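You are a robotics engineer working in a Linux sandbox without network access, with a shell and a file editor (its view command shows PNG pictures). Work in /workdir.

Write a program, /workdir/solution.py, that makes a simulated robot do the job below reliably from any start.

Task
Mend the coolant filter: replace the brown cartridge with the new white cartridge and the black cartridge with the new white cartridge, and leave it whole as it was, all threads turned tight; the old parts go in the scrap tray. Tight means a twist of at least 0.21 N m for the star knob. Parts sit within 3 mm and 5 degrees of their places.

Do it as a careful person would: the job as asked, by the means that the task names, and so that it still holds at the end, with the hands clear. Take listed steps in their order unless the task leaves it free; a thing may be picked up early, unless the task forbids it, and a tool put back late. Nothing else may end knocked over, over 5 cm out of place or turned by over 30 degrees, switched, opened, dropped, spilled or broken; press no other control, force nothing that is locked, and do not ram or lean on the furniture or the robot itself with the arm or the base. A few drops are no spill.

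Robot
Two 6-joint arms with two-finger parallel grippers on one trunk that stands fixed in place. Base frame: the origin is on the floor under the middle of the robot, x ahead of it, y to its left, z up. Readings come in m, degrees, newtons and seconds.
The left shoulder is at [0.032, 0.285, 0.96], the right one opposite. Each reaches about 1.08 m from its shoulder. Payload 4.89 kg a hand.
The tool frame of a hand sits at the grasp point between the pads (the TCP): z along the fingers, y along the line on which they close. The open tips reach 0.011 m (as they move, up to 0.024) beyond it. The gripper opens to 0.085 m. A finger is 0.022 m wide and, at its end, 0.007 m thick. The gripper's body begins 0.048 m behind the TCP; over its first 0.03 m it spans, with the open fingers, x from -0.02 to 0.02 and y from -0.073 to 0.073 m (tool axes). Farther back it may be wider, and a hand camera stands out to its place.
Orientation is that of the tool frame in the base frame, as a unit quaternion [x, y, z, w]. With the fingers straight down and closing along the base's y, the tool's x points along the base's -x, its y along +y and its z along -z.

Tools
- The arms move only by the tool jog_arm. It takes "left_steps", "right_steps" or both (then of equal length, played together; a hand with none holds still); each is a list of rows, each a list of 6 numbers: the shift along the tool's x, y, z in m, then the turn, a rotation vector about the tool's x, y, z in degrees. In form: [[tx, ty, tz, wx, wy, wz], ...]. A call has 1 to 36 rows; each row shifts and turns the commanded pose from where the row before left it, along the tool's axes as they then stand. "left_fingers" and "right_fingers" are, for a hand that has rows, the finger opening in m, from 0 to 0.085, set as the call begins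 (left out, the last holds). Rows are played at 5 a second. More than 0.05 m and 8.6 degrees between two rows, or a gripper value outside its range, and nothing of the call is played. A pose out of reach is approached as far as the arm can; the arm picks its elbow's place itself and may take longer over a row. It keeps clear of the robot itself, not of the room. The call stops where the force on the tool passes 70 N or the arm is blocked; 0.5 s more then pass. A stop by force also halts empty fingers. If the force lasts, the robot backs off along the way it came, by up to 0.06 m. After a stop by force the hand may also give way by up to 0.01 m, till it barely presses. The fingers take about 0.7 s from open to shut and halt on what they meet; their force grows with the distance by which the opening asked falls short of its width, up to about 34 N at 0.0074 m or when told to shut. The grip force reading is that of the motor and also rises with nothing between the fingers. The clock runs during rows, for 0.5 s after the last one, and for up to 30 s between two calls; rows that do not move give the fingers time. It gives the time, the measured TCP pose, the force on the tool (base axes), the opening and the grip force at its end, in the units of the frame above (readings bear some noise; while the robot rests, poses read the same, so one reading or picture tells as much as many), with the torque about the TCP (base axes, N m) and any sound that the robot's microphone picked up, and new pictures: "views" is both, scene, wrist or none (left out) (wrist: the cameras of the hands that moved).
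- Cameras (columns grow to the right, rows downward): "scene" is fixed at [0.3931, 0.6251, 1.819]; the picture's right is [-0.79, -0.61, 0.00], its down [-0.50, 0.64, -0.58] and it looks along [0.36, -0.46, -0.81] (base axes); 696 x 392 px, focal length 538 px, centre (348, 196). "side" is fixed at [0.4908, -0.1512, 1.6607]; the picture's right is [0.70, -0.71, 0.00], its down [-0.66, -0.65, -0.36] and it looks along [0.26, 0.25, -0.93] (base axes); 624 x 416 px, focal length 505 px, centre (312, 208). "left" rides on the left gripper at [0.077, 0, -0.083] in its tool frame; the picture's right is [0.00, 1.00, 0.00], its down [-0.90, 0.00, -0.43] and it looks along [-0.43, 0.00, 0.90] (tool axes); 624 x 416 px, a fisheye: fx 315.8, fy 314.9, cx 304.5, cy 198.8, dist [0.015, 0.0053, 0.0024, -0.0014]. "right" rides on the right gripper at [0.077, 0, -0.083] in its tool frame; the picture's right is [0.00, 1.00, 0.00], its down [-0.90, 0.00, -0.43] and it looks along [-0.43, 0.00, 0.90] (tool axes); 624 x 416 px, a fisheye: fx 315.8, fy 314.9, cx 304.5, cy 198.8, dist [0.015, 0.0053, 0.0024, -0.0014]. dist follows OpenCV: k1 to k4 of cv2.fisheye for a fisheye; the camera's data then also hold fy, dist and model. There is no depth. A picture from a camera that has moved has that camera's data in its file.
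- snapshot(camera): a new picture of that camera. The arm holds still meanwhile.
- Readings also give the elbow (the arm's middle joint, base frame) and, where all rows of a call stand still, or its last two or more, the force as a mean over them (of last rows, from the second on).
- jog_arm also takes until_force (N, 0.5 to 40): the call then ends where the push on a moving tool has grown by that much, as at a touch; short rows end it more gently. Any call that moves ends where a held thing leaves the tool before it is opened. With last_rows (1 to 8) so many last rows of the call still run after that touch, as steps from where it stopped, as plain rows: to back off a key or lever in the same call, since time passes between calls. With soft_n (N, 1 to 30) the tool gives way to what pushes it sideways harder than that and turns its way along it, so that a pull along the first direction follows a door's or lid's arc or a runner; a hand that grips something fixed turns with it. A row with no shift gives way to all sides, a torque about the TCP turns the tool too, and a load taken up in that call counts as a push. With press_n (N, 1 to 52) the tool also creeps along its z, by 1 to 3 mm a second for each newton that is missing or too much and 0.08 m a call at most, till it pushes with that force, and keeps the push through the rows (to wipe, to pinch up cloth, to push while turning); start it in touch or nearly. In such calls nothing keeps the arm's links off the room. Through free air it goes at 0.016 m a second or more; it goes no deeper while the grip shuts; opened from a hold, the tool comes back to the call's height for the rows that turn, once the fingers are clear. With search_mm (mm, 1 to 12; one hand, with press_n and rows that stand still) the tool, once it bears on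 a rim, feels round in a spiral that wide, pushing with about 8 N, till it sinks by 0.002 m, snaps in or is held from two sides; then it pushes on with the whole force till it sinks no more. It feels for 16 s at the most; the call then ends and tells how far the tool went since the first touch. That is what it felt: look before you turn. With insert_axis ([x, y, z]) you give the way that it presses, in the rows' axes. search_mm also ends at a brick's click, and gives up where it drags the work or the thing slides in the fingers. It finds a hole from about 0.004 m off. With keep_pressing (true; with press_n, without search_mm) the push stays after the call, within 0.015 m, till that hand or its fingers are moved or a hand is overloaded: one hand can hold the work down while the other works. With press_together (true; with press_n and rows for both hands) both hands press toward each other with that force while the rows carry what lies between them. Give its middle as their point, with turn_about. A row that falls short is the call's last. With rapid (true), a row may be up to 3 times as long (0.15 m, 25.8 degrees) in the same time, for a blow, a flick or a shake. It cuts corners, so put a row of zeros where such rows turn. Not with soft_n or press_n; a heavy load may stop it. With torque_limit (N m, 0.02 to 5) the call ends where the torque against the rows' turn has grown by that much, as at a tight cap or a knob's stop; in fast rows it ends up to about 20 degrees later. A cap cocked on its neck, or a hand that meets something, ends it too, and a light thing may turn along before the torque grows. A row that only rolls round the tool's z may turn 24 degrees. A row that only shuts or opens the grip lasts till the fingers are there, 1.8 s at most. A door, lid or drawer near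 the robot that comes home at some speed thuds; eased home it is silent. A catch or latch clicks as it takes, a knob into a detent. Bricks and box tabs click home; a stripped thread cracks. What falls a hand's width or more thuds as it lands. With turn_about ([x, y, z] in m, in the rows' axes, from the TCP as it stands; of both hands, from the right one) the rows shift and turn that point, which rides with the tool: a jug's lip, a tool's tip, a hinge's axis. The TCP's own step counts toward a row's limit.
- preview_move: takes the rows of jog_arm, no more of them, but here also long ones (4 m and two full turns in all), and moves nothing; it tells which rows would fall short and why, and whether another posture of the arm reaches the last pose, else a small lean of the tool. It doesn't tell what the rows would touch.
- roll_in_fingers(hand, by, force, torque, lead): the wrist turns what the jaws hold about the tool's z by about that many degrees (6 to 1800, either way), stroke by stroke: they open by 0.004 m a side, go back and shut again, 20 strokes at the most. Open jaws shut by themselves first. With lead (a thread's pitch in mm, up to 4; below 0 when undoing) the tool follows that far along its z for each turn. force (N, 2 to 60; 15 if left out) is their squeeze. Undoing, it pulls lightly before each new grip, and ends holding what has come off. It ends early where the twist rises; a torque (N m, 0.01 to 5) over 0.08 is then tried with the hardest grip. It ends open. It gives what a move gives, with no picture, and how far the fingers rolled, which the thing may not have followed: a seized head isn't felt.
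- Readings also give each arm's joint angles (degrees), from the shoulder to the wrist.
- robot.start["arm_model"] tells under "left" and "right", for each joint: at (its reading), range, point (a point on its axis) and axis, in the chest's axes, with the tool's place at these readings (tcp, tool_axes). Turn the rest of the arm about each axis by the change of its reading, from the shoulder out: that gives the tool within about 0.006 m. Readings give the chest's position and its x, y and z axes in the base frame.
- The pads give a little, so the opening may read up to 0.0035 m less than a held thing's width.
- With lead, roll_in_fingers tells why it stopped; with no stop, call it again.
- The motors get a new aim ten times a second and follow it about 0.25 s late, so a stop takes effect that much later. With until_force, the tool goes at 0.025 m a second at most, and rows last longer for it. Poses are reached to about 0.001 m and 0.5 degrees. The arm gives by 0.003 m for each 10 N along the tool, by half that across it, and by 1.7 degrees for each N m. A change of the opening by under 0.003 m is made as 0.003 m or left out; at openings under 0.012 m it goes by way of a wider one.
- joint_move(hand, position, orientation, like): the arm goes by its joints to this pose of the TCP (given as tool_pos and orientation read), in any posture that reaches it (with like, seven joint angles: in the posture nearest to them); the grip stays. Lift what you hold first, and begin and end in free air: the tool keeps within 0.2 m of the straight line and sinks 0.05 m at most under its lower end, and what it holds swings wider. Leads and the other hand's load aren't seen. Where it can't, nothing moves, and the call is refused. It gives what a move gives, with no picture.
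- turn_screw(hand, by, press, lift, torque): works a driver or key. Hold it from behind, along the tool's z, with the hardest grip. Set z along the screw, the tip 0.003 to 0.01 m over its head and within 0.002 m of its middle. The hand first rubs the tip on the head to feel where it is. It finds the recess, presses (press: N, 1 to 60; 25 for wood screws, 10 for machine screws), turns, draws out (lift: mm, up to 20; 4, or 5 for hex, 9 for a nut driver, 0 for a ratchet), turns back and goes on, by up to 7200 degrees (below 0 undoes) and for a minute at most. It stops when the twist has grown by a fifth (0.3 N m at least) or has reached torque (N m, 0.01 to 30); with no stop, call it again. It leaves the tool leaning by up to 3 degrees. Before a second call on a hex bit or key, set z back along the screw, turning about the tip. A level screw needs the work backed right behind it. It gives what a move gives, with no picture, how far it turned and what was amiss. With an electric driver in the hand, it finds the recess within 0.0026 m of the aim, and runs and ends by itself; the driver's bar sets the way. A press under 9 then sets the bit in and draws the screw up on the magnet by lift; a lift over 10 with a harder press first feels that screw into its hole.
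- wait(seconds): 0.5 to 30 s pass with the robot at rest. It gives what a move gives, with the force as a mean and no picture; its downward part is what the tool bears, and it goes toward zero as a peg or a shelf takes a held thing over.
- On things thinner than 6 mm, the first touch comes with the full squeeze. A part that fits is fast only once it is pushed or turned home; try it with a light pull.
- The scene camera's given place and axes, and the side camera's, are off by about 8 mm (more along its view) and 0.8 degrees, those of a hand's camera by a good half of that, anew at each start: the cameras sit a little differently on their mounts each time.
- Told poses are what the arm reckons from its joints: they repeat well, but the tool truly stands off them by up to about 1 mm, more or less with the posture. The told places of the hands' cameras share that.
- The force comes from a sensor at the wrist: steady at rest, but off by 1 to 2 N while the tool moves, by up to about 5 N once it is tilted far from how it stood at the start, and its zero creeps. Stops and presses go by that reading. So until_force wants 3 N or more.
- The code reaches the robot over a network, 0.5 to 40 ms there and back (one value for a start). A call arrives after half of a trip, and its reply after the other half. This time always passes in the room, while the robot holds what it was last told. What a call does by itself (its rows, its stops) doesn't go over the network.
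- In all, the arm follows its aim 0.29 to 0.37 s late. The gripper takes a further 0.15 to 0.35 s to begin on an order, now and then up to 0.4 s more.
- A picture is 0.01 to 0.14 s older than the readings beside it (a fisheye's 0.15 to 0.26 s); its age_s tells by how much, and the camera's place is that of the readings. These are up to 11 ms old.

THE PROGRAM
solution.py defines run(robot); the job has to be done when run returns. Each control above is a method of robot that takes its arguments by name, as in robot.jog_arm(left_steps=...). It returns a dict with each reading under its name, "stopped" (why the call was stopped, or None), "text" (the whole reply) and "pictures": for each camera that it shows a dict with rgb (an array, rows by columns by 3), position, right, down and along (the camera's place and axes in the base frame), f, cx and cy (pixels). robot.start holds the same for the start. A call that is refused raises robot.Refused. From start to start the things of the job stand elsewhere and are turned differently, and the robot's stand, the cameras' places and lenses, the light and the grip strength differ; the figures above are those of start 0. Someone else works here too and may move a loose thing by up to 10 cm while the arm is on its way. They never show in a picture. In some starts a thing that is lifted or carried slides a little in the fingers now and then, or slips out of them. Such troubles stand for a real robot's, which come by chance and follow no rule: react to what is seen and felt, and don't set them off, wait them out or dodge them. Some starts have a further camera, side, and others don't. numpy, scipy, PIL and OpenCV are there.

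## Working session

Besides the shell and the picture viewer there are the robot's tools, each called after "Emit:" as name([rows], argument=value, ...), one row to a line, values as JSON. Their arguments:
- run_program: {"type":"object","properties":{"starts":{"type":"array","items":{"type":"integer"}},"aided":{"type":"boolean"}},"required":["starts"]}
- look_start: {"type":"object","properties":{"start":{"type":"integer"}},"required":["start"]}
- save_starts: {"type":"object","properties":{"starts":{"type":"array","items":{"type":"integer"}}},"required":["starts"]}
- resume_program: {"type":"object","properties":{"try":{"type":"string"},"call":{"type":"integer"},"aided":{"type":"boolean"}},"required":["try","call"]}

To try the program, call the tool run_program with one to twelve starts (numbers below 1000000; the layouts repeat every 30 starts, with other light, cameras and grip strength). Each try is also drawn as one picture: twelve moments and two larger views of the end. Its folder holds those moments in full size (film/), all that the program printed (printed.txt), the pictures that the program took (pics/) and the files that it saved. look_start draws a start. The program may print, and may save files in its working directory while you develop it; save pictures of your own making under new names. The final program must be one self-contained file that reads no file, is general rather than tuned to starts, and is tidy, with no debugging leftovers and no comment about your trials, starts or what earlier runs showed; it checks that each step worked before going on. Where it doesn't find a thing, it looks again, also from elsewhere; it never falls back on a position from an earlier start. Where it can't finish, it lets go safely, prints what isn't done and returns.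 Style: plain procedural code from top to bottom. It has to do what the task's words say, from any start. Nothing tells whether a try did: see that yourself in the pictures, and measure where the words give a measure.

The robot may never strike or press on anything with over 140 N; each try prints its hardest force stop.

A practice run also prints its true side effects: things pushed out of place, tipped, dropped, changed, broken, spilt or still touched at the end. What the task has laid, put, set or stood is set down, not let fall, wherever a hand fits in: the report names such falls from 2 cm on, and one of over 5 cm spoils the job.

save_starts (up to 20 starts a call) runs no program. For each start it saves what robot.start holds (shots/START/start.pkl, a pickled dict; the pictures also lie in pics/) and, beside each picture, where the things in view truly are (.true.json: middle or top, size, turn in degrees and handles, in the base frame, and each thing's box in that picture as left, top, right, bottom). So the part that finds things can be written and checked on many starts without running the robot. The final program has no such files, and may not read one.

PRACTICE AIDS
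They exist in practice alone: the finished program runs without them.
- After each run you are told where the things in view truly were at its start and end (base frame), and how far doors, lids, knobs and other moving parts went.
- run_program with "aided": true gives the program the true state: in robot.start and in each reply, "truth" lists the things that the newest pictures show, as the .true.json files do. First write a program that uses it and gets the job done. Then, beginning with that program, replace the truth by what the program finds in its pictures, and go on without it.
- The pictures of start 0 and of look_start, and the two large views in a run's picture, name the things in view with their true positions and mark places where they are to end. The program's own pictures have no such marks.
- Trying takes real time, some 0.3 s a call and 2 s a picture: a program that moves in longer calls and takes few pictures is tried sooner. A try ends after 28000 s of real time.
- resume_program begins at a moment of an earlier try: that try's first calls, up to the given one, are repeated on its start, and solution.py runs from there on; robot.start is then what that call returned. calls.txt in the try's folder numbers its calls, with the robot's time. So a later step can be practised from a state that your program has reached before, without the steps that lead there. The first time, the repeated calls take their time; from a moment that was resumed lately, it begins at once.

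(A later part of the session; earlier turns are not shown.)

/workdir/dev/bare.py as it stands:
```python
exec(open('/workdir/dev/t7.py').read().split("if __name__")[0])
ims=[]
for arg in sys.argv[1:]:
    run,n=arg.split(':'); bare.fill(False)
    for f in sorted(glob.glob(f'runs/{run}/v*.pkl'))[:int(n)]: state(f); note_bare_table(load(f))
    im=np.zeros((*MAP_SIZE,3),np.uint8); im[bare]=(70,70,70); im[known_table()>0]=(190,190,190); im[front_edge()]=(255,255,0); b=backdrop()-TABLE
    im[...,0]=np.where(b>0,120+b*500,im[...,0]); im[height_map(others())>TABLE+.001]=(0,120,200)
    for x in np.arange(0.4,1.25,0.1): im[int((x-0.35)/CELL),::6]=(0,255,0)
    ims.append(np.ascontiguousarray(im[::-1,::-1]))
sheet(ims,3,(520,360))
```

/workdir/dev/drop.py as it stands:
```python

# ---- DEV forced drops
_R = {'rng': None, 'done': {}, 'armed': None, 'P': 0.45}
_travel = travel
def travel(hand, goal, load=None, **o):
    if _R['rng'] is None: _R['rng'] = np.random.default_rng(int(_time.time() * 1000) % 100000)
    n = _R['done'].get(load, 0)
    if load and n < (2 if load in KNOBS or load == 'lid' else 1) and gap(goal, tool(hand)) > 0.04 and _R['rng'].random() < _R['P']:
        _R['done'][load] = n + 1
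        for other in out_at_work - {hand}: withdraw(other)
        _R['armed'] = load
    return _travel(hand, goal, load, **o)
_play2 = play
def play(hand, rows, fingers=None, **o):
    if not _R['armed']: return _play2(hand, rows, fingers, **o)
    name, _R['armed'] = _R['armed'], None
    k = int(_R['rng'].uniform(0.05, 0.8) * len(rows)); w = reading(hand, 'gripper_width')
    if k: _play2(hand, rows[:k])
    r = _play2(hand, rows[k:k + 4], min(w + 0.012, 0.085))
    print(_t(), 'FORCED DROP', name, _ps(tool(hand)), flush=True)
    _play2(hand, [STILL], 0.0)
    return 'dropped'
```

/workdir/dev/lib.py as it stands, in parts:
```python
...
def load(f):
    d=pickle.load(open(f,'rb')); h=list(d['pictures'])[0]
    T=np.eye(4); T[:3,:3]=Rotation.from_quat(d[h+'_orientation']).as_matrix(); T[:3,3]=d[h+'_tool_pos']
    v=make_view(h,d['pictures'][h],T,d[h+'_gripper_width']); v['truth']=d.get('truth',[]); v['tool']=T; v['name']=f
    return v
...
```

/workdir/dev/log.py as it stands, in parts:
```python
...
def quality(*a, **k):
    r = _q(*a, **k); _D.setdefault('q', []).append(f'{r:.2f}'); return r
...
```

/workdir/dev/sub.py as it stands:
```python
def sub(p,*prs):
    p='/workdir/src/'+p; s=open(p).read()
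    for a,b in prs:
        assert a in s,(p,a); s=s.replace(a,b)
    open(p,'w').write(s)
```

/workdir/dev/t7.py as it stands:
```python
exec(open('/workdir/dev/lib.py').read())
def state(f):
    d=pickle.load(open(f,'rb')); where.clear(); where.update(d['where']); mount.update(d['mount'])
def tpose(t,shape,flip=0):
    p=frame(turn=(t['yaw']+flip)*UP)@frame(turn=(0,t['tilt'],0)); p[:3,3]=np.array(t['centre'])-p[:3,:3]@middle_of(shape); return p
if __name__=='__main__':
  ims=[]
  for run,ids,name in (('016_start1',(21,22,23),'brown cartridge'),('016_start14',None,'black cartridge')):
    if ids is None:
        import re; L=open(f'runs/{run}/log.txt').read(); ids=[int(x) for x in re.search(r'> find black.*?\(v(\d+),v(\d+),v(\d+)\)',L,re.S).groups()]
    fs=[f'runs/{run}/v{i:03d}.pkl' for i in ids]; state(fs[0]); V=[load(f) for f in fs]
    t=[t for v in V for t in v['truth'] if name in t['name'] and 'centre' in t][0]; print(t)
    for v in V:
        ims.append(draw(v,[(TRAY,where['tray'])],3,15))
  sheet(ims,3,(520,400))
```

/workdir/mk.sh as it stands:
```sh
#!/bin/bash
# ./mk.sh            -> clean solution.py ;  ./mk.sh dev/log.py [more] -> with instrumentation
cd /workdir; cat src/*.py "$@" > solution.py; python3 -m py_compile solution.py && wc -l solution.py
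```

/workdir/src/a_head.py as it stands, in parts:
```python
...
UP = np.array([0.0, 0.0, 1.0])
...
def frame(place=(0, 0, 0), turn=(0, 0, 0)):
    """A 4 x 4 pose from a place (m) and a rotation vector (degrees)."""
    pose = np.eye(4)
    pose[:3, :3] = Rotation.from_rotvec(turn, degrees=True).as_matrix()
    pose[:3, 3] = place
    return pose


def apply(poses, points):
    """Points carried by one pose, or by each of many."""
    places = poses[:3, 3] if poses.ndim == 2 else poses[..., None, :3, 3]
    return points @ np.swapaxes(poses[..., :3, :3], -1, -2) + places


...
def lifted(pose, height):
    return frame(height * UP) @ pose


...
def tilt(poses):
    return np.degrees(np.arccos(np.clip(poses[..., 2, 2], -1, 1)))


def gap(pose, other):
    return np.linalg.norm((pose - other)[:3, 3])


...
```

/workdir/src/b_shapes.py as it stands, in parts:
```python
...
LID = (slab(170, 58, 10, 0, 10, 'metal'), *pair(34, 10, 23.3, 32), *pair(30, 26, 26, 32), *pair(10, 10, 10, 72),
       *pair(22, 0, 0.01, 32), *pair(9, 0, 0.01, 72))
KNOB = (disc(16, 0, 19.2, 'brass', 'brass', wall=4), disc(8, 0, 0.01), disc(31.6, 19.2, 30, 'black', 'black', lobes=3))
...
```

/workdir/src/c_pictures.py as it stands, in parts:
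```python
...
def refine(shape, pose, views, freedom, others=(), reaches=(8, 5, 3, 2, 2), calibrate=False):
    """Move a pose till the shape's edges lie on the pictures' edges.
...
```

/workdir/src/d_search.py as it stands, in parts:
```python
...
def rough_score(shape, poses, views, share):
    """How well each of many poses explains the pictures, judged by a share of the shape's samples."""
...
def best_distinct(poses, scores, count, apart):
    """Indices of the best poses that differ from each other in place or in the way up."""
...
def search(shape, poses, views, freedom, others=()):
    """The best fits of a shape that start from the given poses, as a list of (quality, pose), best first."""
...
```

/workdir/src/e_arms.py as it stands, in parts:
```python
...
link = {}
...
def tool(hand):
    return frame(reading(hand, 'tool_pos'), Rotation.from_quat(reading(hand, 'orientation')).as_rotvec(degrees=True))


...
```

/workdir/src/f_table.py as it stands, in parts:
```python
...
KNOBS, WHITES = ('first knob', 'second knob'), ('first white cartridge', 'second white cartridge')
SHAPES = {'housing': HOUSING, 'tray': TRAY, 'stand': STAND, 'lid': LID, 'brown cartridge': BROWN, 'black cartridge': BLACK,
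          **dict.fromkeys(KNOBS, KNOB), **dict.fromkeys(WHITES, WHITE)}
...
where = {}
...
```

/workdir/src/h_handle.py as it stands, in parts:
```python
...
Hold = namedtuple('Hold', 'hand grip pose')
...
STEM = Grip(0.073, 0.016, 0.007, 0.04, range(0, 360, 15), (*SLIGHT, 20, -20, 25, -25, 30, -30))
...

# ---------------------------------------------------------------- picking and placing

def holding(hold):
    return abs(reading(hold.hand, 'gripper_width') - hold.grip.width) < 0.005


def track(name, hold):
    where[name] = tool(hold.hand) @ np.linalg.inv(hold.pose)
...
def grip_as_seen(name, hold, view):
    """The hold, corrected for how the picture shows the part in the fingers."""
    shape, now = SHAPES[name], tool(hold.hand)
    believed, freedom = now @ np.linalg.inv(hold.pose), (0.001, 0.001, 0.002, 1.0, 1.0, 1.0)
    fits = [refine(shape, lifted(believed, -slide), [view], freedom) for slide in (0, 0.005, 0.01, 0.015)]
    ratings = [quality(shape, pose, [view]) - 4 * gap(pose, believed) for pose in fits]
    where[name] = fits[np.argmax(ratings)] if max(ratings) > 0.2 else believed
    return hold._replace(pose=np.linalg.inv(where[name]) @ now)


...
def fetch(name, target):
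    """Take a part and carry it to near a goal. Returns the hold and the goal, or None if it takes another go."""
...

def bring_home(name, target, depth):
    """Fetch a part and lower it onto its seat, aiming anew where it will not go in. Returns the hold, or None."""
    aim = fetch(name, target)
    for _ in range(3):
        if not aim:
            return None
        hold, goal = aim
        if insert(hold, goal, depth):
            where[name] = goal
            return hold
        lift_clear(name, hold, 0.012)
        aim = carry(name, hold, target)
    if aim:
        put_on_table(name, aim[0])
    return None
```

```bash
cd /workdir; cat > /tmp/e.py <<'E'
exec(open('dev/sub.py').read())
sub('h_handle.py',
('''    """The hold, corrected for how the picture shows the part in the fingers."""
    shape, now = SHAPES[name], tool(hold.hand)
    believed, freedom = now @ np.linalg.inv(hold.pose), (0.001, 0.001, 0.002, 1.0, 1.0, 1.0)
    fits = [refine(shape, lifted(believed, -slide), [view], freedom) for slide in (0, 0.005, 0.01, 0.015)]
    ratings = [quality(shape, pose, [view]) - 4 * gap(pose, believed) for pose in fits]
''','''    """The hold, corrected for how the picture shows the part to have slid or swung between the pads."""
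    shape, now = SHAPES[name], tool(hold.hand)
    believed, poses = now @ np.linalg.inv(hold.pose), now @ SLIDES @ np.linalg.inv(hold.pose)
    likely = poses[best_distinct(poses, rough_score(shape, poses, [view], 1.0), 8, 0.003)]
    seeds = [*likely, *(lifted(believed, -slide) for slide in (0, 0.005, 0.01))]
    fits = [refine(shape, seed, [view], (0.001, 0.001, 0.002, 1.5, 1.5, 1.0)) for seed in seeds]
    ratings = [quality(shape, pose, [view]) - 6 * gap(pose, believed) - 0.3 * np.linalg.norm((pose - believed)[:3, 2])
               for pose in fits]
'''),
('''# ---------------------------------------------------------------- picking and placing

''','''# ---------------------------------------------------------------- picking and placing

SLIDES = np.array([frame((x / 1000, 0, z / 1000), (0, swing, 0))
                   for x in np.arange(-9, 10, 1.5) for z in np.arange(-3, 16, 1.5) for swing in range(-12, 13, 4)])


'''))
E
python3 /tmp/e.py; cat > dev/slides2.py <<'E'
exec(open('/workdir/dev/t7.py').read().split("if __name__")[0])
import re,os
cache='/tmp/slidecases.pkl'
if not os.path.exists(cache):
  C=[]
  for log in sorted(glob.glob('runs/02[0-9]_*/log.txt')+glob.glob('runs/01[8]_*/log.txt')+glob.glob('runs/03*/log.txt')):
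    ts={}
    for f in glob.glob(log[:-7]+'v*.pkl'): ts[round(pickle.load(open(f,'rb'))['t'],1)]=f
    for l in open(log):
        m=re.search(r'([\d.]+) c(\d+) \.* +grip_as_seen (.*?) ([lr]):([\d.]+):\[(.*?)\] = .:[\d.]+:\[(.*?)\] \[.*?\] ERR \[(.*?)\] Ty\S+ Tt(\S+) q (.*) cpu',l)
        if m and float(m[1]) in ts: C.append((ts[float(m[1])],m[3],float(m[5]),np.array(m[8].split(),float),float(m[9]),np.array(m[10].split(),float).max()))
  pickle.dump(C,open(cache,'wb'))
C=pickle.load(open(cache,'rb')); R=[]
for f,name,w,e0,tt,q0 in C:
    state(f); v=load(f); d=pickle.load(open(f,'rb')); link['reply']=d
    if name not in where: continue
    B=where[name]; h=Hold(v['hand'],STEM,np.linalg.inv(B)@v['tool']); h2=grip_as_seen(name,h,v); P=where[name]
    key='knob' if 'knob' in name else 'white' if 'white' in name else name
    m=apply(P,UP*{KNOB:0.0155,LID:0.013}.get(SHAPES[name],0.041))
    t=min([t for t in v['truth'] if key in t['name'] and 'centre' in t],key=lambda t:np.linalg.norm(m-t['centre']))
    e=(m-t['centre'])*1000; q=quality(SHAPES[name],P,[v]); s=np.linalg.inv(v['tool'])@P@h.pose
    R.append((f,name,w,e0,e,q0,q,tilt(P)-tt,s[:3,3]*1000,Rotation.from_matrix(s[:3,:3]).as_rotvec(degrees=True)))
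pickle.dump(R,open('/tmp/R.pkl','wb'))
for key in ('knob','lid','white','brown','black'):
    r=[x for x in R if key in x[1]]
    print(key,len(r),'old',np.abs([x[3] for x in r]).mean(0),'new',np.abs([x[4] for x in r]).mean(0),'tilt',np.mean([abs(x[7]) for x in r]).round(2),'q',np.mean([x[5] for x in r]).round(3),np.mean([x[6] for x in r]).round(3))
for x in R:
    if np.linalg.norm(x[3]-x[4])>3.2 or abs(x[7])>4 or np.linalg.norm(x[4][:2])>3.2: print(x[0][5:],x[1][:12],x[2],'old',x[3],'new',x[4].round(1),'q',x[5],round(x[6],2),'dt',round(x[7],1),x[8].round(1),x[9].round(0))
E
time python3 dev/slides2.py
```

```text
knob 151 old [0.669 0.667 1.403] new [0.78  0.714 1.489] tilt 0.58 q 0.543 0.555
lid 89 old [0.61  0.845 0.703] new [0.635 0.891 0.56 ] tilt 0.54 q 0.561 0.569
white 82 old [0.778 0.871 1.45 ] new [1.284 1.618 1.571] tilt 2.92 q 0.464 0.477
brown 43 old [1.198 0.651 1.284] new [1.219 0.608 1.49 ] tilt 0.52 q 0.548 0.568
black 44 old [0.543 0.643 1.625] new [0.69  0.545 1.898] tilt 0.5 q 0.576 0.621
018_start10/v028.pkl brown cartri 0.016 old [ 4.4  2.9 -0.7] new [ 0.6  0.7 -2.4] q 0.35 0.67 dt -0.6 [-1.9  0.6  1.5] [1. 7. 0.]
018_start5/v009.pkl first knob 0.0277 old [-2.  -0.9  3.3] new [ 1.7  1.3 -1.3] q 0.4 0.48 dt 1.8 [-4.1  0.   2.6] [-0. -3. -0.]
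018_start5/v012.pkl second knob 0.0277 old [-0.6 -0.8  2.2] new [ 1.7  1.5 -2.1] q 0.46 0.62 dt 0.2 [-4.6 -0.2  7.3] [-0.  0.  0.]
018_start5/v022.pkl first white  0.016 old [-0.  1. -1.] new [ 1.   0.  -4.3] q 0.39 0.41 dt 1.2 [-2.6  1.1  3. ] [ 1.  2. -0.]
020_start30/v085.pkl second knob 0.031 old [-1.  -0.8  0.5] new [-3.8 -1.7  0.1] q 0.31 0.43 dt 4.0 [ 6.   0.2 -3. ] [ 0. -8. -0.]
020_start32/v075.pkl first white  0.042 old [ 1.1  0.3 15.7] new [ 0.4 -1.8 11.8] q 0.36 0.48 dt -179.1 [-1.3 -0.8  4.4] [-0.  1. -0.]
020_start32/v087.pkl first white  0.042 old [ 0.3 -1.6 -4.8] new [ 0.7 -0.1 -1.7] q 0.35 0.44 dt 0.7 [-3.  -0.4  0.3] [ 1. -0. -0.]
020_start34/v051.pkl second knob 0.031 old [-0.1  0.8 -1. ] new [-3.4  2.   1.5] q 0.34 0.45 dt 0.4 [ 1.6  0.9 -3.4] [-0. -0.  0.]
020_start34/v069.pkl brown cartri 0.042 old [19.3  0.   0.6] new [19.8  0.1  0.8] q 0.28 0.35 dt -4.0 [-1.9  0.5 -1. ] [ 0. -2.  0.]
020_start38/v043.pkl brown cartri 0.016 old [ 1.6  1.9 -0.8] new [ 2.5  2.1 -1.8] q 0.52 0.6 dt 0.2 [0.2 1.3 0.7] [ 0. -1.  0.]
021_start36/v097.pkl second knob 0.031 old [-0.2 -0.5  0. ] new [ 1.2 -1.6 -1. ] q 0.33 0.46 dt 4.0 [ 2.7 -0.5  2.8] [-0. -4.  0.]
023_start35/v020.pkl lid 0.058 old [ 0.  -0.3 -2.4] new [ 0.7  0.4 -5.8] q 0.54 0.62 dt -3.9 [-4.   0.2  2.7] [ 0.  4. -0.]
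025_start35/v020.pkl lid 0.058 old [ 0.6  0.1 -4.1] new [ 0.7 -1.8  0.3] q 0.5 0.53 dt 0.6 [ 0.2  0.1 -0.9] [ 0. -0. -0.]
025_start36/v022.pkl lid 0.058 old [ 0.1 -2.2 -0.8] new [ 0.  -3.3 -1. ] q 0.52 0.57 dt 1.0 [-0.2  0.1  2.4] [ 0.  1. -0.]
026_start63/v011.pkl first knob 0.0277 old [-0.3  1.   0.5] new [ 1.4  2.8 -2.4] q 0.48 0.55 dt 0.9 [-3.6  0.1  2.9] [ 0. -1. -0.]
027_start73/v035.pkl second white 0.016 old [ 0.8 -0.4 -0.3] new [-38.   63.8   0.3] q 0.48 0.02 dt -0.7 [ 0. -0.  0.] [ 0.  0. -0.]
027_start74/v042.pkl second knob 0.0277 old [ 2.7  0.7 -7.9] new [-0.8  0.2 -1.5] q 0.37 0.5 dt 0.5 [ 4.2 -0.5  0.4] [-0.  0. -0.]
real	4m0.820s
user	4m20.795s
sys	0m4.919s
```

```bash
cd /workdir; cat > /tmp/t.py <<'E'
import pickle,numpy as np
np.set_printoptions(suppress=True,precision=1,linewidth=200)
R=pickle.load(open('/tmp/R.pkl','rb')); A=[]
for x in R:
    if 'knob' in x[1] and x[2]==0.0277:
        d=pickle.load(open(x[0],'rb')); h=list(d['pictures'])[0]
        if d[h+'_tool_pos'][2]>0.885:
            from scipy.spatial.transform import Rotation as Ro
            T=np.eye(4); T[:3,:3]=Ro.from_quat(d[h+'_orientation']).as_matrix(); T[:3,3]=d[h+'_tool_pos']
            B=np.linalg.inv(T)@d['where'][x[1]]
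            S=np.eye(4); S[:3,:3]=Ro.from_rotvec(x[9],degrees=True).as_matrix(); S[:3,3]=x[8]/1000
            P=S@B; A.append([*P[:3,3]*1000,np.degrees(np.arccos(-P[2,2]))])
A=np.array(A); print(len(A)); 
for k in range(4): print(np.sort(A[:,k]))
E
python3 /tmp/t.py
```

```text
60
[-1.9 -1.6 -1.6 -1.6 -1.4 -1.4 -1.3 -1.2 -1.2 -1.2 -1.2 -1.1 -0.9 -0.8 -0.8 -0.8 -0.8 -0.7 -0.7 -0.7 -0.7 -0.7 -0.7 -0.6 -0.6 -0.6 -0.6 -0.5 -0.5 -0.5 -0.5 -0.5 -0.4 -0.4 -0.4 -0.4 -0.4 -0.4 -0.4
 -0.4 -0.4 -0.4 -0.3 -0.3 -0.3 -0.3 -0.2 -0.2 -0.2 -0.1 -0.1 -0.1 -0.1 -0.  -0.   0.   0.   0.2  0.6  3.7]
[-1.1 -1.  -0.9 -0.8 -0.8 -0.8 -0.8 -0.7 -0.7 -0.6 -0.6 -0.6 -0.6 -0.5 -0.5 -0.4 -0.4 -0.3 -0.3 -0.3 -0.2 -0.2 -0.2 -0.2 -0.2 -0.2 -0.2 -0.1 -0.1 -0.1  0.   0.1  0.1  0.1  0.1  0.2  0.2  0.2  0.2
  0.2  0.3  0.3  0.4  0.4  0.4  0.4  0.4  0.4  0.4  0.5  0.5  0.6  0.6  0.6  0.7  0.7  0.7  0.8  0.9  1. ]
[38.9 40.  40.  40.1 40.2 40.2 40.4 40.4 40.4 40.5 40.5 40.5 40.5 40.5 40.6 40.6 40.6 40.6 40.6 40.6 40.7 40.7 40.7 40.8 40.8 40.8 40.8 40.9 40.9 40.9 41.  41.  41.1 41.1 41.2 41.2 41.2 41.2 41.2
 41.2 41.2 41.3 41.3 41.4 41.4 41.5 41.6 41.6 41.7 41.8 41.8 41.8 41.8 42.  42.1 42.1 42.1 42.2 42.3 42.9]
[0.1 0.1 0.2 0.2 0.2 0.2 0.2 0.2 0.2 0.2 0.2 0.2 0.3 0.3 0.3 0.3 0.3 0.4 0.4 0.4 0.4 0.4 0.4 0.4 0.4 0.4 0.4 0.4 0.4 0.5 0.5 0.5 0.5 0.5 0.5 0.5 0.6 0.6 0.6 0.6 0.6 0.6 0.6 0.6 0.6 0.6 0.6 0.7 0.7
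 0.7 0.7 0.7 0.7 0.8 0.8 0.8 0.9 0.9 0.9 1. ]
```

```bash
cd /workdir; cat > /tmp/e.py <<'E'
exec(open('dev/sub.py').read())
sub('h_handle.py',
('''    seeds = [*likely, *(lifted(believed, -slide) for slide in (0, 0.005, 0.01))]
    fits = [refine(shape, seed, [view], (0.001, 0.001, 0.002, 1.5, 1.5, 1.0)) for seed in seeds]
    ratings = [quality(shape, pose, [view]) - 6 * gap(pose, believed) - 0.3 * np.linalg.norm((pose - believed)[:3, 2])
               for pose in fits]
''','''    seeds = [believed, lifted(believed, -0.005), lifted(believed, -0.01), *likely]
    fits = [refine(shape, seed, [view], (0.001, 0.001, 0.002, 1.0, 1.0, 1.0)) for seed in seeds]
    ratings = [quality(shape, pose, [view]) - 5 * gap(pose, believed) for pose in fits]
    ratings[0] += 0.05
'''),
('''def bring_home(name, target, depth):
    """Fetch a part and lower it onto its seat, aiming anew where it will not go in. Returns the hold, or None."""
    aim = fetch(name, target)
    for _ in range(3):
        if not aim:
            return None
        hold, goal = aim
''','''def fit_to_turn(hold):
    """Whether a knob is still held on the wrist's axis, and deep enough."""
    knob = np.linalg.inv(hold.pose)
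    return abs(knob[0, 3]) < 0.0025 and knob[2, 3] < 0.045 and tilt(knob) > 177


def bring_home(name, target, depth):
    """Fetch a part and lower it onto its seat, aiming anew where it will not go in. Returns the hold, or None."""
    aim = fetch(name, target)
    for _ in range(3):
        if not aim or (name in KNOBS and not fit_to_turn(aim[0])):
            break
        hold, goal = aim
'''))
E
python3 /tmp/e.py; sed -i 's/^for f,name,w,e0,tt,q0 in C:/for f,name,w,e0,tt,q0 in [c for c in C if sys.argv[1] in c[1] or "018_start10" in c[0]]:/' dev/slides2.py; python3 dev/slides2.py knob 2>/dev/null; python3 /tmp/t.py | tr -d '\n' | cut -c1-320
```

```text
knob 151 old [0.669 0.667 1.403] new [0.706 0.668 1.159] tilt 0.52 q 0.543 0.546
lid 2 old [0.1  1.25 0.7 ] new [0.12  1.26  0.701] tilt 0.54 q 0.595 0.596
white 2 old [1.05 1.3  0.3 ] new [0.827 1.399 1.045] tilt 0.57 q 0.525 0.564
brown 1 old [4.4 2.9 0.7] new [0.63  0.663 2.495] tilt 0.52 q 0.35 0.667
black 1 old [0.4 0.9 1. ] new [0.087 0.897 2.108] tilt 0.09 q 0.29 0.656
018_start10/v028.pkl brown cartri 0.016 old [ 4.4  2.9 -0.7] new [ 0.6  0.7 -2.5] q 0.35 0.67 dt -0.5 [-2.   0.5  1.6] [ 1.  7. -0.]
018_start5/v009.pkl first knob 0.0277 old [-2.  -0.9  3.3] new [ 3.3  2.2 -3.4] q 0.4 0.48 dt 3.0 [-5.4  0.1  4.8] [ 0. -4. -0.]
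018_start5/v012.pkl second knob 0.0277 old [-0.6 -0.8  2.2] new [ 1.7  1.5 -2.1] q 0.46 0.62 dt 0.2 [-4.6 -0.2  7.3] [-0.  0.  0.]
020_start30/v085.pkl second knob 0.031 old [-1.  -0.8  0.5] new [-3.8 -1.7  0.1] q 0.31 0.43 dt 4.0 [ 6.   0.2 -3. ] [ 0. -8. -0.]
020_start34/v051.pkl second knob 0.031 old [-0.1  0.8 -1. ] new [-3.4  2.   1.5] q 0.34 0.45 dt 0.4 [ 1.6  0.9 -3.4] [-0. -0.  0.]
021_start36/v085.pkl second knob 0.016 old [ 0.9 -1.9 -3. ] new [-0.5  0.4  1.8] q 0.43 0.46 dt -4.4 [ 3.1 -0.2 -2. ] [ 0. -4. -0.]
021_start36/v097.pkl second knob 0.031 old [-0.2 -0.5  0. ] new [ 1.2 -1.6 -1. ] q 0.33 0.46 dt 4.1 [ 2.7 -0.5  2.8] [-0. -4.  0.]
027_start74/v042.pkl second knob 0.0277 old [ 2.7  0.7 -7.9] new [-0.8  0.2 -1.5] q 0.37 0.5 dt 0.5 [ 4.2 -0.5  0.4] [-0.  0. -0.]
60[-1.6 -1.2 -0.9 -0.9 -0.9 -0.9 -0.9 -0.8 -0.8 -0.8 -0.8 -0.7 -0.7 -0.7 -0.7 -0.7 -0.7 -0.7 -0.7 -0.7 -0.7 -0.6 -0.6 -0.5 -0.5 -0.5 -0.5 -0.5 -0.5 -0.5 -0.5 -0.5 -0.4 -0.4 -0.4 -0.4 -0.4 -0.4 -0.4 -0.4 -0.3 -0.3 -0.3 -0.3 -0.3 -0.2 -0.2 -0.2 -0.2 -0.1 -0.1 -0.1 -0.1 -0.1 -0.  -0.   0.   0.2  0.6  3.7][-1.1 -1.1 -1.  -
```

```bash
cd /workdir; ./mk.sh dev/log.py dev/drop.py
```

```text
1655 solution.py
```

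Emit:
run_program(starts=[78,79,80,81,82,83,84,85], aided=true)

```text
start 78: the program ran to its end; ended at 1031 s after 398 calls; force stops 0; side effects: none; picture: runs/028_start78/film.png
truly, at the start (base frame, m): filter housing middle [0.795, 0.019, 0.793], turned -110.0 degrees; white cartridge middle [0.802, 0.229, 0.788], turned -64.0 degrees; white cartridge middle [0.87, 0.263, 0.788], turned -64.0 degrees; filter lid middle [0.795, 0.019, 0.835], turned -110.0 degrees; star knob middle [0.82, 0.086, 0.848], turned -110.0 degrees; star knob middle [0.771, -0.049, 0.848], turned -110.0 degrees; scrap tray top [0.717, -0.214, 0.746], turned -97.0 degrees; scrap tray middle [0.717, -0.214, 0.759], turned -97.0 degrees; cartridge stand middle [0.836, 0.246, 0.749], turned -64.0 degrees
truly, at the end (base frame, m): filter housing middle [0.795, 0.019, 0.793], turned -110.0 degrees; white cartridge middle [0.807, 0.049, 0.799], turned -66.0 degrees; white cartridge middle [0.785, -0.011, 0.799], turned -102.0 degrees; filter lid middle [0.795, 0.019, 0.835], turned -110.0 degrees; star knob middle [0.821, 0.086, 0.848], turned -72.0 degrees; star knob middle [0.77, -0.049, 0.848], turned -12.0 degrees; brown cartridge middle [0.671, -0.184, 0.787], turned -134.0 degrees; black cartridge middle [0.767, -0.199, 0.787], turned -127.0 degrees; scrap tray top [0.717, -0.214, 0.746], turned -97.0 degrees; yellow hose plug middle [0.712, 0.51, 0.747], turned 170.0 degrees; blue hose plug middle [0.74, 0.51, 0.747], turned 170.0 degrees; yellow hose plug middle [0.768, 0.51, 0.747], turned 170.0 degrees
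The brown cartridge has slipped out of the fingers. | The black cartridge has slipped out of the fingers. | The second white cartridge has slipped out of the fingers. | The filter is mended.

start 79: the program ran to its end; ended at 1368 s after 541 calls; force stops 0; side effects: none; picture: runs/028_start79/film.png
truly, at the start (base frame, m): filter housing middle [0.828, -0.015, 0.793], turned -55.0 degrees; white cartridge middle [0.735, 0.218, 0.788], turned -71.0 degrees; white cartridge middle [0.807, 0.243, 0.788], turned -71.0 degrees; filter lid middle [0.828, -0.015, 0.835], turned -55.0 degrees; star knob middle [0.787, 0.045, 0.848], turned -55.0 degrees; star knob middle [0.869, -0.074, 0.848], turned -55.0 degrees; scrap tray top [0.786, -0.244, 0.746], turned -83.0 degrees; cartridge stand middle [0.771, 0.231, 0.749], turned -71.0 degrees; scrap tray middle [0.786, -0.244, 0.759], turned -83.0 degrees; yellow hose plug middle [0.656, 0.46, 0.747], turned 170.0 degrees; blue hose plug middle [0.684, 0.46, 0.747], turned 170.0 degrees; blue hose plug middle [0.628, 0.46, 0.747], turned 170.0 degrees; yellow hose plug middle [0.712, 0.46, 0.747], turned 170.0 degrees; blue hose plug middle [0.74, 0.46, 0.747], turned 170.0 degrees; yellow hose plug middle [0.768, 0.46, 0.747], turned 170.0 degrees; blue hose plug middle [0.796, 0.46, 0.747], turned 170.0 degrees
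truly, at the end (base frame, m): filter housing middle [0.827, -0.014, 0.793], turned -55.0 degrees; white cartridge middle [0.809, 0.012, 0.799], turned -76.0 degrees; white cartridge middle [0.846, -0.041, 0.799], turned -86.0 degrees; filter lid middle [0.827, -0.014, 0.835], turned -55.0 degrees; star knob middle [0.786, 0.045, 0.848], turned 133.0 degrees; star knob middle [0.868, -0.073, 0.848], turned -121.0 degrees; brown cartridge middle [0.736, -0.23, 0.787], turned -160.0 degrees; black cartridge middle [0.831, -0.213, 0.787], turned -108.0 degrees; scrap tray top [0.786, -0.244, 0.746], turned -83.0 degrees; blue hose plug middle [0.628, 0.46, 0.747], turned 170.0 degrees; yellow hose plug middle [0.656, 0.46, 0.747], turned 170.0 degrees; blue hose plug middle [0.684, 0.46, 0.747], turned 170.0 degrees; yellow hose plug middle [0.712, 0.46, 0.747], turned 170.0 degrees; blue hose plug middle [0.74, 0.46, 0.747], turned 170.0 degrees; yellow hose plug middle [0.768, 0.46, 0.747], turned 170.0 degrees
The second knob has slipped out of the fingers. | The brown cartridge has slipped out of the fingers. | The first white cartridge has slipped out of the fingers. | The black cartridge has slipped out of the fingers. | The first knob has slipped out of the fingers. | The filter is mended.

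start 80: the program ran to its end; ended at 1416 s after 599 calls; force stops 0; side effects: none; picture: runs/028_start80/film.png
truly, at the start (base frame, m): filter housing middle [0.761, -0.1, 0.793], turned -59.0 degrees; white cartridge middle [0.755, 0.191, 0.788], turned -114.0 degrees; white cartridge middle [0.824, 0.161, 0.788], turned -114.0 degrees; filter lid middle [0.761, -0.1, 0.835], turned -59.0 degrees; star knob middle [0.724, -0.038, 0.848], turned -59.0 degrees; star knob middle [0.797, -0.162, 0.848], turned -59.0 degrees; scrap tray top [0.791, -0.306, 0.746], turned -96.0 degrees; cartridge stand middle [0.789, 0.176, 0.749], turned -114.0 degrees; scrap tray middle [0.791, -0.306, 0.759], turned -96.0 degrees; yellow hose plug middle [0.656, 0.41, 0.747], turned 170.0 degrees; blue hose plug middle [0.628, 0.41, 0.747], turned 170.0 degrees; blue hose plug middle [0.684, 0.41, 0.747], turned 170.0 degrees; yellow hose plug middle [0.712, 0.41, 0.747], turned 170.0 degrees; blue hose plug middle [0.74, 0.41, 0.747], turned 170.0 degrees; yellow hose plug middle [0.768, 0.41, 0.747], turned 170.0 degrees; blue hose plug middle [0.796, 0.41, 0.747], turned 170.0 degrees
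truly, at the end (base frame, m): filter housing middle [0.759, -0.099, 0.793], turned -59.0 degrees; white cartridge middle [0.743, -0.072, 0.799], turned 171.0 degrees; white cartridge middle [0.776, -0.127, 0.799], turned -131.0 degrees; filter lid middle [0.759, -0.099, 0.835], turned -59.0 degrees; star knob middle [0.722, -0.038, 0.848], turned 70.0 degrees; star knob middle [0.796, -0.161, 0.848], turned 173.0 degrees; brown cartridge middle [0.744, -0.277, 0.787], turned -76.0 degrees; black cartridge middle [0.841, -0.287, 0.787], turned -75.0 degrees; scrap tray top [0.791, -0.306, 0.746], turned -96.0 degrees; blue hose plug middle [0.628, 0.41, 0.747], turned 170.0 degrees; yellow hose plug middle [0.656, 0.41, 0.747], turned 170.0 degrees; yellow hose plug middle [0.712, 0.41, 0.747], turned 170.0 degrees; blue hose plug middle [0.74, 0.41, 0.747], turned 170.0 degrees
The second knob has slipped out of the fingers. | The lid has slipped out of the fingers. | The brown cartridge has slipped out of the fingers. | The first white cartridge has slipped out of the fingers. | The second white cartridge has slipped out of the fingers. | The filter is mended.

start 81: the program ran to its end; ended at 1415 s after 576 calls; force stops 0; side effects: none; picture: runs/028_start81/film.png
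truly, at the start (base frame, m): filter housing middle [0.867, 0.013, 0.793], turned -104.0 degrees; white cartridge middle [0.789, 0.213, 0.788], turned -86.0 degrees; white cartridge middle [0.865, 0.219, 0.788], turned -86.0 degrees; filter lid middle [0.867, 0.013, 0.835], turned -104.0 degrees; star knob middle [0.884, 0.083, 0.848], turned -104.0 degrees; star knob middle [0.849, -0.057, 0.848], turned -104.0 degrees; scrap tray top [0.798, -0.183, 0.746], turned -88.0 degrees; cartridge stand middle [0.827, 0.216, 0.749], turned -86.0 degrees; scrap tray middle [0.798, -0.183, 0.759], turned -88.0 degrees
truly, at the end (base frame, m): filter housing middle [0.867, 0.013, 0.793], turned -104.0 degrees; white cartridge middle [0.875, 0.045, 0.799], turned -92.0 degrees; white cartridge middle [0.859, -0.018, 0.799], turned -93.0 degrees; filter lid middle [0.867, 0.014, 0.835], turned -105.0 degrees; star knob middle [0.884, 0.083, 0.848], turned 125.0 degrees; star knob middle [0.849, -0.057, 0.848], turned 49.0 degrees; brown cartridge middle [0.748, -0.163, 0.787], turned -121.0 degrees; black cartridge middle [0.849, -0.158, 0.787], turned -120.0 degrees; scrap tray top [0.798, -0.183, 0.746], turned -88.0 degrees; blue hose plug middle [0.734, 0.51, 0.747], turned 170.0 degrees; yellow hose plug middle [0.762, 0.51, 0.747], turned 170.0 degrees; blue hose plug middle [0.79, 0.51, 0.747], turned 170.0 degrees
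The second knob has slipped out of the fingers. | The second knob has slipped out of the fingers. | The brown cartridge has slipped out of the fingers. | The first white cartridge has slipped out of the fingers. | The second white cartridge has slipped out of the fingers. | The filter is mended.

start 82: the program ran to its end; ended at 1412 s after 541 calls; force stops 0; side effects: none; picture: runs/028_start82/film.png
truly, at the start (base frame, m): filter housing middle [0.783, 0.055, 0.793], turned -55.0 degrees; white cartridge middle [0.773, 0.321, 0.788], turned -74.0 degrees; white cartridge middle [0.846, 0.342, 0.788], turned -74.0 degrees; filter lid middle [0.783, 0.055, 0.835], turned -55.0 degrees; star knob middle [0.742, 0.114, 0.848], turned -55.0 degrees; star knob middle [0.824, -0.004, 0.848], turned -55.0 degrees; scrap tray top [0.836, -0.148, 0.746], turned -93.0 degrees; blue hose plug middle [0.678, 0.56, 0.747], turned 170.0 degrees; yellow hose plug middle [0.706, 0.56, 0.747], turned 170.0 degrees; cartridge stand middle [0.809, 0.332, 0.749], turned -74.0 degrees; blue hose plug middle [0.734, 0.56, 0.747], turned 170.0 degrees; yellow hose plug middle [0.762, 0.56, 0.747], turned 170.0 degrees; scrap tray middle [0.836, -0.148, 0.759], turned -93.0 degrees; blue hose plug middle [0.79, 0.56, 0.747], turned 170.0 degrees; yellow hose plug middle [0.818, 0.56, 0.747], turned 170.0 degrees
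truly, at the end (base frame, m): filter housing middle [0.783, 0.055, 0.793], turned -55.0 degrees; white cartridge middle [0.765, 0.081, 0.799], turned -102.0 degrees; white cartridge middle [0.801, 0.028, 0.799], turned -98.0 degrees; filter lid middle [0.783, 0.055, 0.835], turned -55.0 degrees; star knob middle [0.742, 0.114, 0.848], turned 149.0 degrees; star knob middle [0.824, -0.004, 0.848], turned 44.0 degrees; brown cartridge middle [0.79, -0.123, 0.787], turned -75.0 degrees; black cartridge middle [0.886, -0.128, 0.787], turned -75.0 degrees; scrap tray top [0.836, -0.148, 0.746], turned -93.0 degrees
The first knob has slipped out of the fingers. | The brown cartridge has slipped out of the fingers. | The black cartridge has slipped out of the fingers. | The second white cartridge has slipped out of the fingers. | The first knob has slipped out of the fingers. | The filter is mended.

start 83: the program ran to its end; ended at 1179 s after 451 calls; force stops 0; side effects: none; picture: runs/028_start83/film.png
truly, at the start (base frame, m): filter housing middle [0.764, 0.06, 0.793], turned -78.0 degrees; white cartridge middle [0.719, 0.282, 0.788], turned -117.0 degrees; white cartridge middle [0.787, 0.247, 0.788], turned -117.0 degrees; filter lid middle [0.764, 0.06, 0.835], turned -78.0 degrees; star knob middle [0.749, 0.131, 0.848], turned -78.0 degrees; star knob middle [0.78, -0.01, 0.848], turned -78.0 degrees; scrap tray top [0.689, -0.147, 0.746], turned -88.0 degrees; scrap tray middle [0.689, -0.147, 0.759], turned -88.0 degrees; blue hose plug middle [0.578, 0.56, 0.747], turned 170.0 degrees; cartridge stand middle [0.753, 0.264, 0.749], turned -117.0 degrees; yellow hose plug middle [0.606, 0.56, 0.747], turned 170.0 degrees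; blue hose plug middle [0.634, 0.56, 0.747], turned 170.0 degrees; yellow hose plug middle [0.662, 0.56, 0.747], turned 170.0 degrees; blue hose plug middle [0.69, 0.56, 0.747], turned 170.0 degrees; yellow hose plug middle [0.718, 0.56, 0.747], turned 170.0 degrees; blue hose plug middle [0.746, 0.56, 0.747], turned 170.0 degrees
truly, at the end (base frame, m): filter housing middle [0.764, 0.06, 0.793], turned -78.0 degrees; white cartridge middle [0.758, 0.091, 0.799], turned -137.0 degrees; white cartridge middle [0.771, 0.029, 0.799], turned -136.0 degrees; filter lid middle [0.764, 0.061, 0.835], turned -78.0 degrees; star knob middle [0.749, 0.131, 0.848], turned 50.0 degrees; star knob middle [0.779, -0.01, 0.848], turned 154.0 degrees; brown cartridge middle [0.641, -0.128, 0.787], turned 144.0 degrees; black cartridge middle [0.734, -0.122, 0.787], turned -90.0 degrees; scrap tray top [0.689, -0.147, 0.746], turned -88.0 degrees; blue hose plug middle [0.578, 0.56, 0.747], turned 170.0 degrees; yellow hose plug middle [0.606, 0.56, 0.747], turned 170.0 degrees; blue hose plug middle [0.634, 0.56, 0.747], turned 170.0 degrees; yellow hose plug middle [0.662, 0.56, 0.747], turned 170.0 degrees; blue hose plug middle [0.69, 0.56, 0.747], turned 170.0 degrees; yellow hose plug middle [0.718, 0.56, 0.747], turned 170.0 degrees; blue hose plug middle [0.746, 0.56, 0.747], turned 170.0 degrees
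The first knob has slipped out of the fingers. | The second knob has slipped out of the fingers. | The lid has slipped out of the fingers. | The brown cartridge has slipped out of the fingers. | The second knob has slipped out of the fingers. | The filter is mended.

start 84: the program ran to its end; ended at 564 s after 144 calls; force stops 0; side effects: none; picture: runs/028_start84/film.png
truly, at the start (base frame, m): filter housing middle [0.731, 0.006, 0.793], turned -53.0 degrees; white cartridge middle [0.687, 0.208, 0.788], turned -87.0 degrees; white cartridge middle [0.763, 0.212, 0.788], turned -87.0 degrees; filter lid middle [0.731, 0.006, 0.835], turned -53.0 degrees; star knob middle [0.687, 0.064, 0.848], turned -53.0 degrees; star knob middle [0.774, -0.051, 0.848], turned -53.0 degrees; scrap tray top [0.707, -0.219, 0.746], turned -90.0 degrees; cartridge stand middle [0.725, 0.21, 0.749], turned -87.0 degrees; blue hose plug middle [0.69, 0.46, 0.747], turned 170.0 degrees; yellow hose plug middle [0.662, 0.46, 0.747], turned 170.0 degrees; yellow hose plug middle [0.718, 0.46, 0.747], turned 170.0 degrees; blue hose plug middle [0.634, 0.46, 0.747], turned 170.0 degrees; blue hose plug middle [0.746, 0.46, 0.747], turned 170.0 degrees; yellow hose plug middle [0.606, 0.46, 0.747], turned 170.0 degrees; yellow hose plug middle [0.774, 0.46, 0.747], turned 170.0 degrees; blue hose plug middle [0.578, 0.46, 0.747], turned 170.0 degrees
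truly, at the end (base frame, m): filter housing middle [0.731, 0.006, 0.793], turned -53.0 degrees; white cartridge middle [0.687, 0.208, 0.788], turned -87.0 degrees; white cartridge middle [0.763, 0.212, 0.788], turned -87.0 degrees; filter lid middle [0.731, 0.006, 0.835], turned -53.0 degrees; star knob middle [0.198, -0.024, 0.058], turned 158.0 degrees; star knob middle [0.774, -0.051, 0.848], turned -53.0 degrees; scrap tray top [0.707, -0.219, 0.746], turned -90.0 degrees; blue hose plug middle [0.578, 0.46, 0.747], turned 170.0 degrees; yellow hose plug middle [0.606, 0.46, 0.747], turned 170.0 degrees; blue hose plug middle [0.634, 0.46, 0.747], turned 170.0 degrees; yellow hose plug middle [0.662, 0.46, 0.747], turned 170.0 degrees; blue hose plug middle [0.69, 0.46, 0.747], turned 170.0 degrees; yellow hose plug middle [0.718, 0.46, 0.747], turned 170.0 degrees; blue hose plug middle [0.746, 0.46, 0.747], turned 170.0 degrees; yellow hose plug middle [0.774, 0.46, 0.747], turned 170.0 degrees
The first knob has slipped out of the fingers. | Stopped: the first knob cannot be found. Not done: open the housing, replace the brown cartridge, replace the

start 85: the program ran to its end; ended at 986 s after 378 calls; force stops 0; side effects: none; picture: runs/028_start85/film.png
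truly, at the start (base frame, m): filter housing middle [0.813, 0.02, 0.793], turned -37.0 degrees; white cartridge middle [0.788, 0.21, 0.788], turned -79.0 degrees; white cartridge middle [0.863, 0.224, 0.788], turned -79.0 degrees; filter lid middle [0.813, 0.02, 0.835], turned -37.0 degrees; star knob middle [0.756, 0.063, 0.848], turned -37.0 degrees; star knob middle [0.87, -0.024, 0.848], turned -37.0 degrees; scrap tray top [0.764, -0.226, 0.746], turned -56.0 degrees; yellow hose plug middle [0.706, 0.46, 0.747], turned 170.0 degrees; blue hose plug middle [0.734, 0.46, 0.747], turned 170.0 degrees; blue hose plug middle [0.678, 0.46, 0.747], turned 170.0 degrees; yellow hose plug middle [0.762, 0.46, 0.747], turned 170.0 degrees; cartridge stand middle [0.825, 0.217, 0.749], turned -79.0 degrees; blue hose plug middle [0.79, 0.46, 0.747], turned 170.0 degrees; yellow hose plug middle [0.818, 0.46, 0.747], turned 170.0 degrees; scrap tray middle [0.764, -0.226, 0.759], turned -56.0 degrees; blue hose plug middle [0.846, 0.46, 0.747], turned 170.0 degrees
truly, at the end (base frame, m): filter housing middle [0.813, 0.02, 0.793], turned -37.0 degrees; white cartridge middle [0.788, 0.039, 0.799], turned -99.0 degrees; white cartridge middle [0.838, 0.0, 0.799], turned -99.0 degrees; filter lid middle [0.814, 0.02, 0.835], turned -37.0 degrees; star knob middle [0.755, 0.063, 0.848], turned 74.0 degrees; star knob middle [0.87, -0.024, 0.848], turned 42.0 degrees; brown cartridge middle [0.79, -0.181, 0.787], turned -45.0 degrees; black cartridge middle [0.715, -0.237, 0.787], turned -50.0 degrees; scrap tray top [0.764, -0.226, 0.746], turned -56.0 degrees; blue hose plug middle [0.678, 0.46, 0.747], turned 170.0 degrees; yellow hose plug middle [0.706, 0.46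, 0.747], turned 170.0 degrees; blue hose plug middle [0.734, 0.46, 0.747], turned 170.0 degrees; yellow hose plug middle [0.762, 0.46, 0.747], turned 170.0 degrees
The lid has slipped out of the fingers. | The lid has slipped out of the fingers. | The filter is mended.
```

```bash
cd /workdir; grep -B4 -A1 "FORCED" runs/028_start84/log.txt | cut -c1-220; for d in runs/028_*; do echo "$d drops=$(grep -c FORCED $d/log.txt) finds=$(grep -c '> find' $d/log.txt) nat=$(grep -c 'held thing left' $d/log.txt) search=$(grep -c search_mm $d/log.txt) insF=$(grep -c '< insert = False' $d/log.txt) takeF=$(grep -c '< take = False' $d/log.txt) $(grep -c 'passed\|blocked' $d/log.txt)"; done; python3 dev/bare.py 028_start84:8 028_start83:8 026_start69:8 026_start70:8 026_start66:8 026_start65:8
```

```text
 182.9 c72 ..  plan first knob T:None:4380 = (l:0.0277:[-0.0000 0.0000 0.0406 y120.0 t180.0],[0.6077 0.1236 0.7400 y95.5 t0.0])  q cpu0.2
 182.9 c72 .. > carry first knob l:0.0277:[-0.0000 0.0000 0.0406 y120.0 t180.0] T:None:4380
 182.9 c72 ...  plan first knob T:None:4380 = (l:0.0277:[-0.0000 0.0000 0.0406 y120.0 t180.0],[0.6077 0.1236 0.7400 y95.5 t0.0])  q cpu0.2
 186.9 c74 ... l 4 {} [0.6476 0.0937 0.9005 y-96.9 t179.6] F [-0.3, 0.2, -0.4] Tz 0.02 w 0.0397  heard: thud
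 186.9 c74 ... FORCED DROP first knob [0.6476 0.0937 0.9005 y-96.9 t179.6]
The first knob has slipped out of the fingers.
runs/028_start78 drops=3 finds=3 nat=0 search=1 insF=0 takeF=0 0
runs/028_start79 drops=6 finds=8 nat=0 search=0 insF=0 takeF=1 0
runs/028_start80 drops=6 finds=7 nat=0 search=0 insF=0 takeF=0 0
runs/028_start81 drops=5 finds=7 nat=1 search=0 insF=0 takeF=1 0
runs/028_start82 drops=5 finds=8 nat=0 search=0 insF=0 takeF=2 0
runs/028_start83 drops=5 finds=6 nat=0 search=0 insF=0 takeF=0 0
runs/028_start84 drops=1 finds=1 nat=0 search=0 insF=0 takeF=0 0
runs/028_start85 drops=2 finds=2 nat=0 search=1 insF=0 takeF=0 0
```

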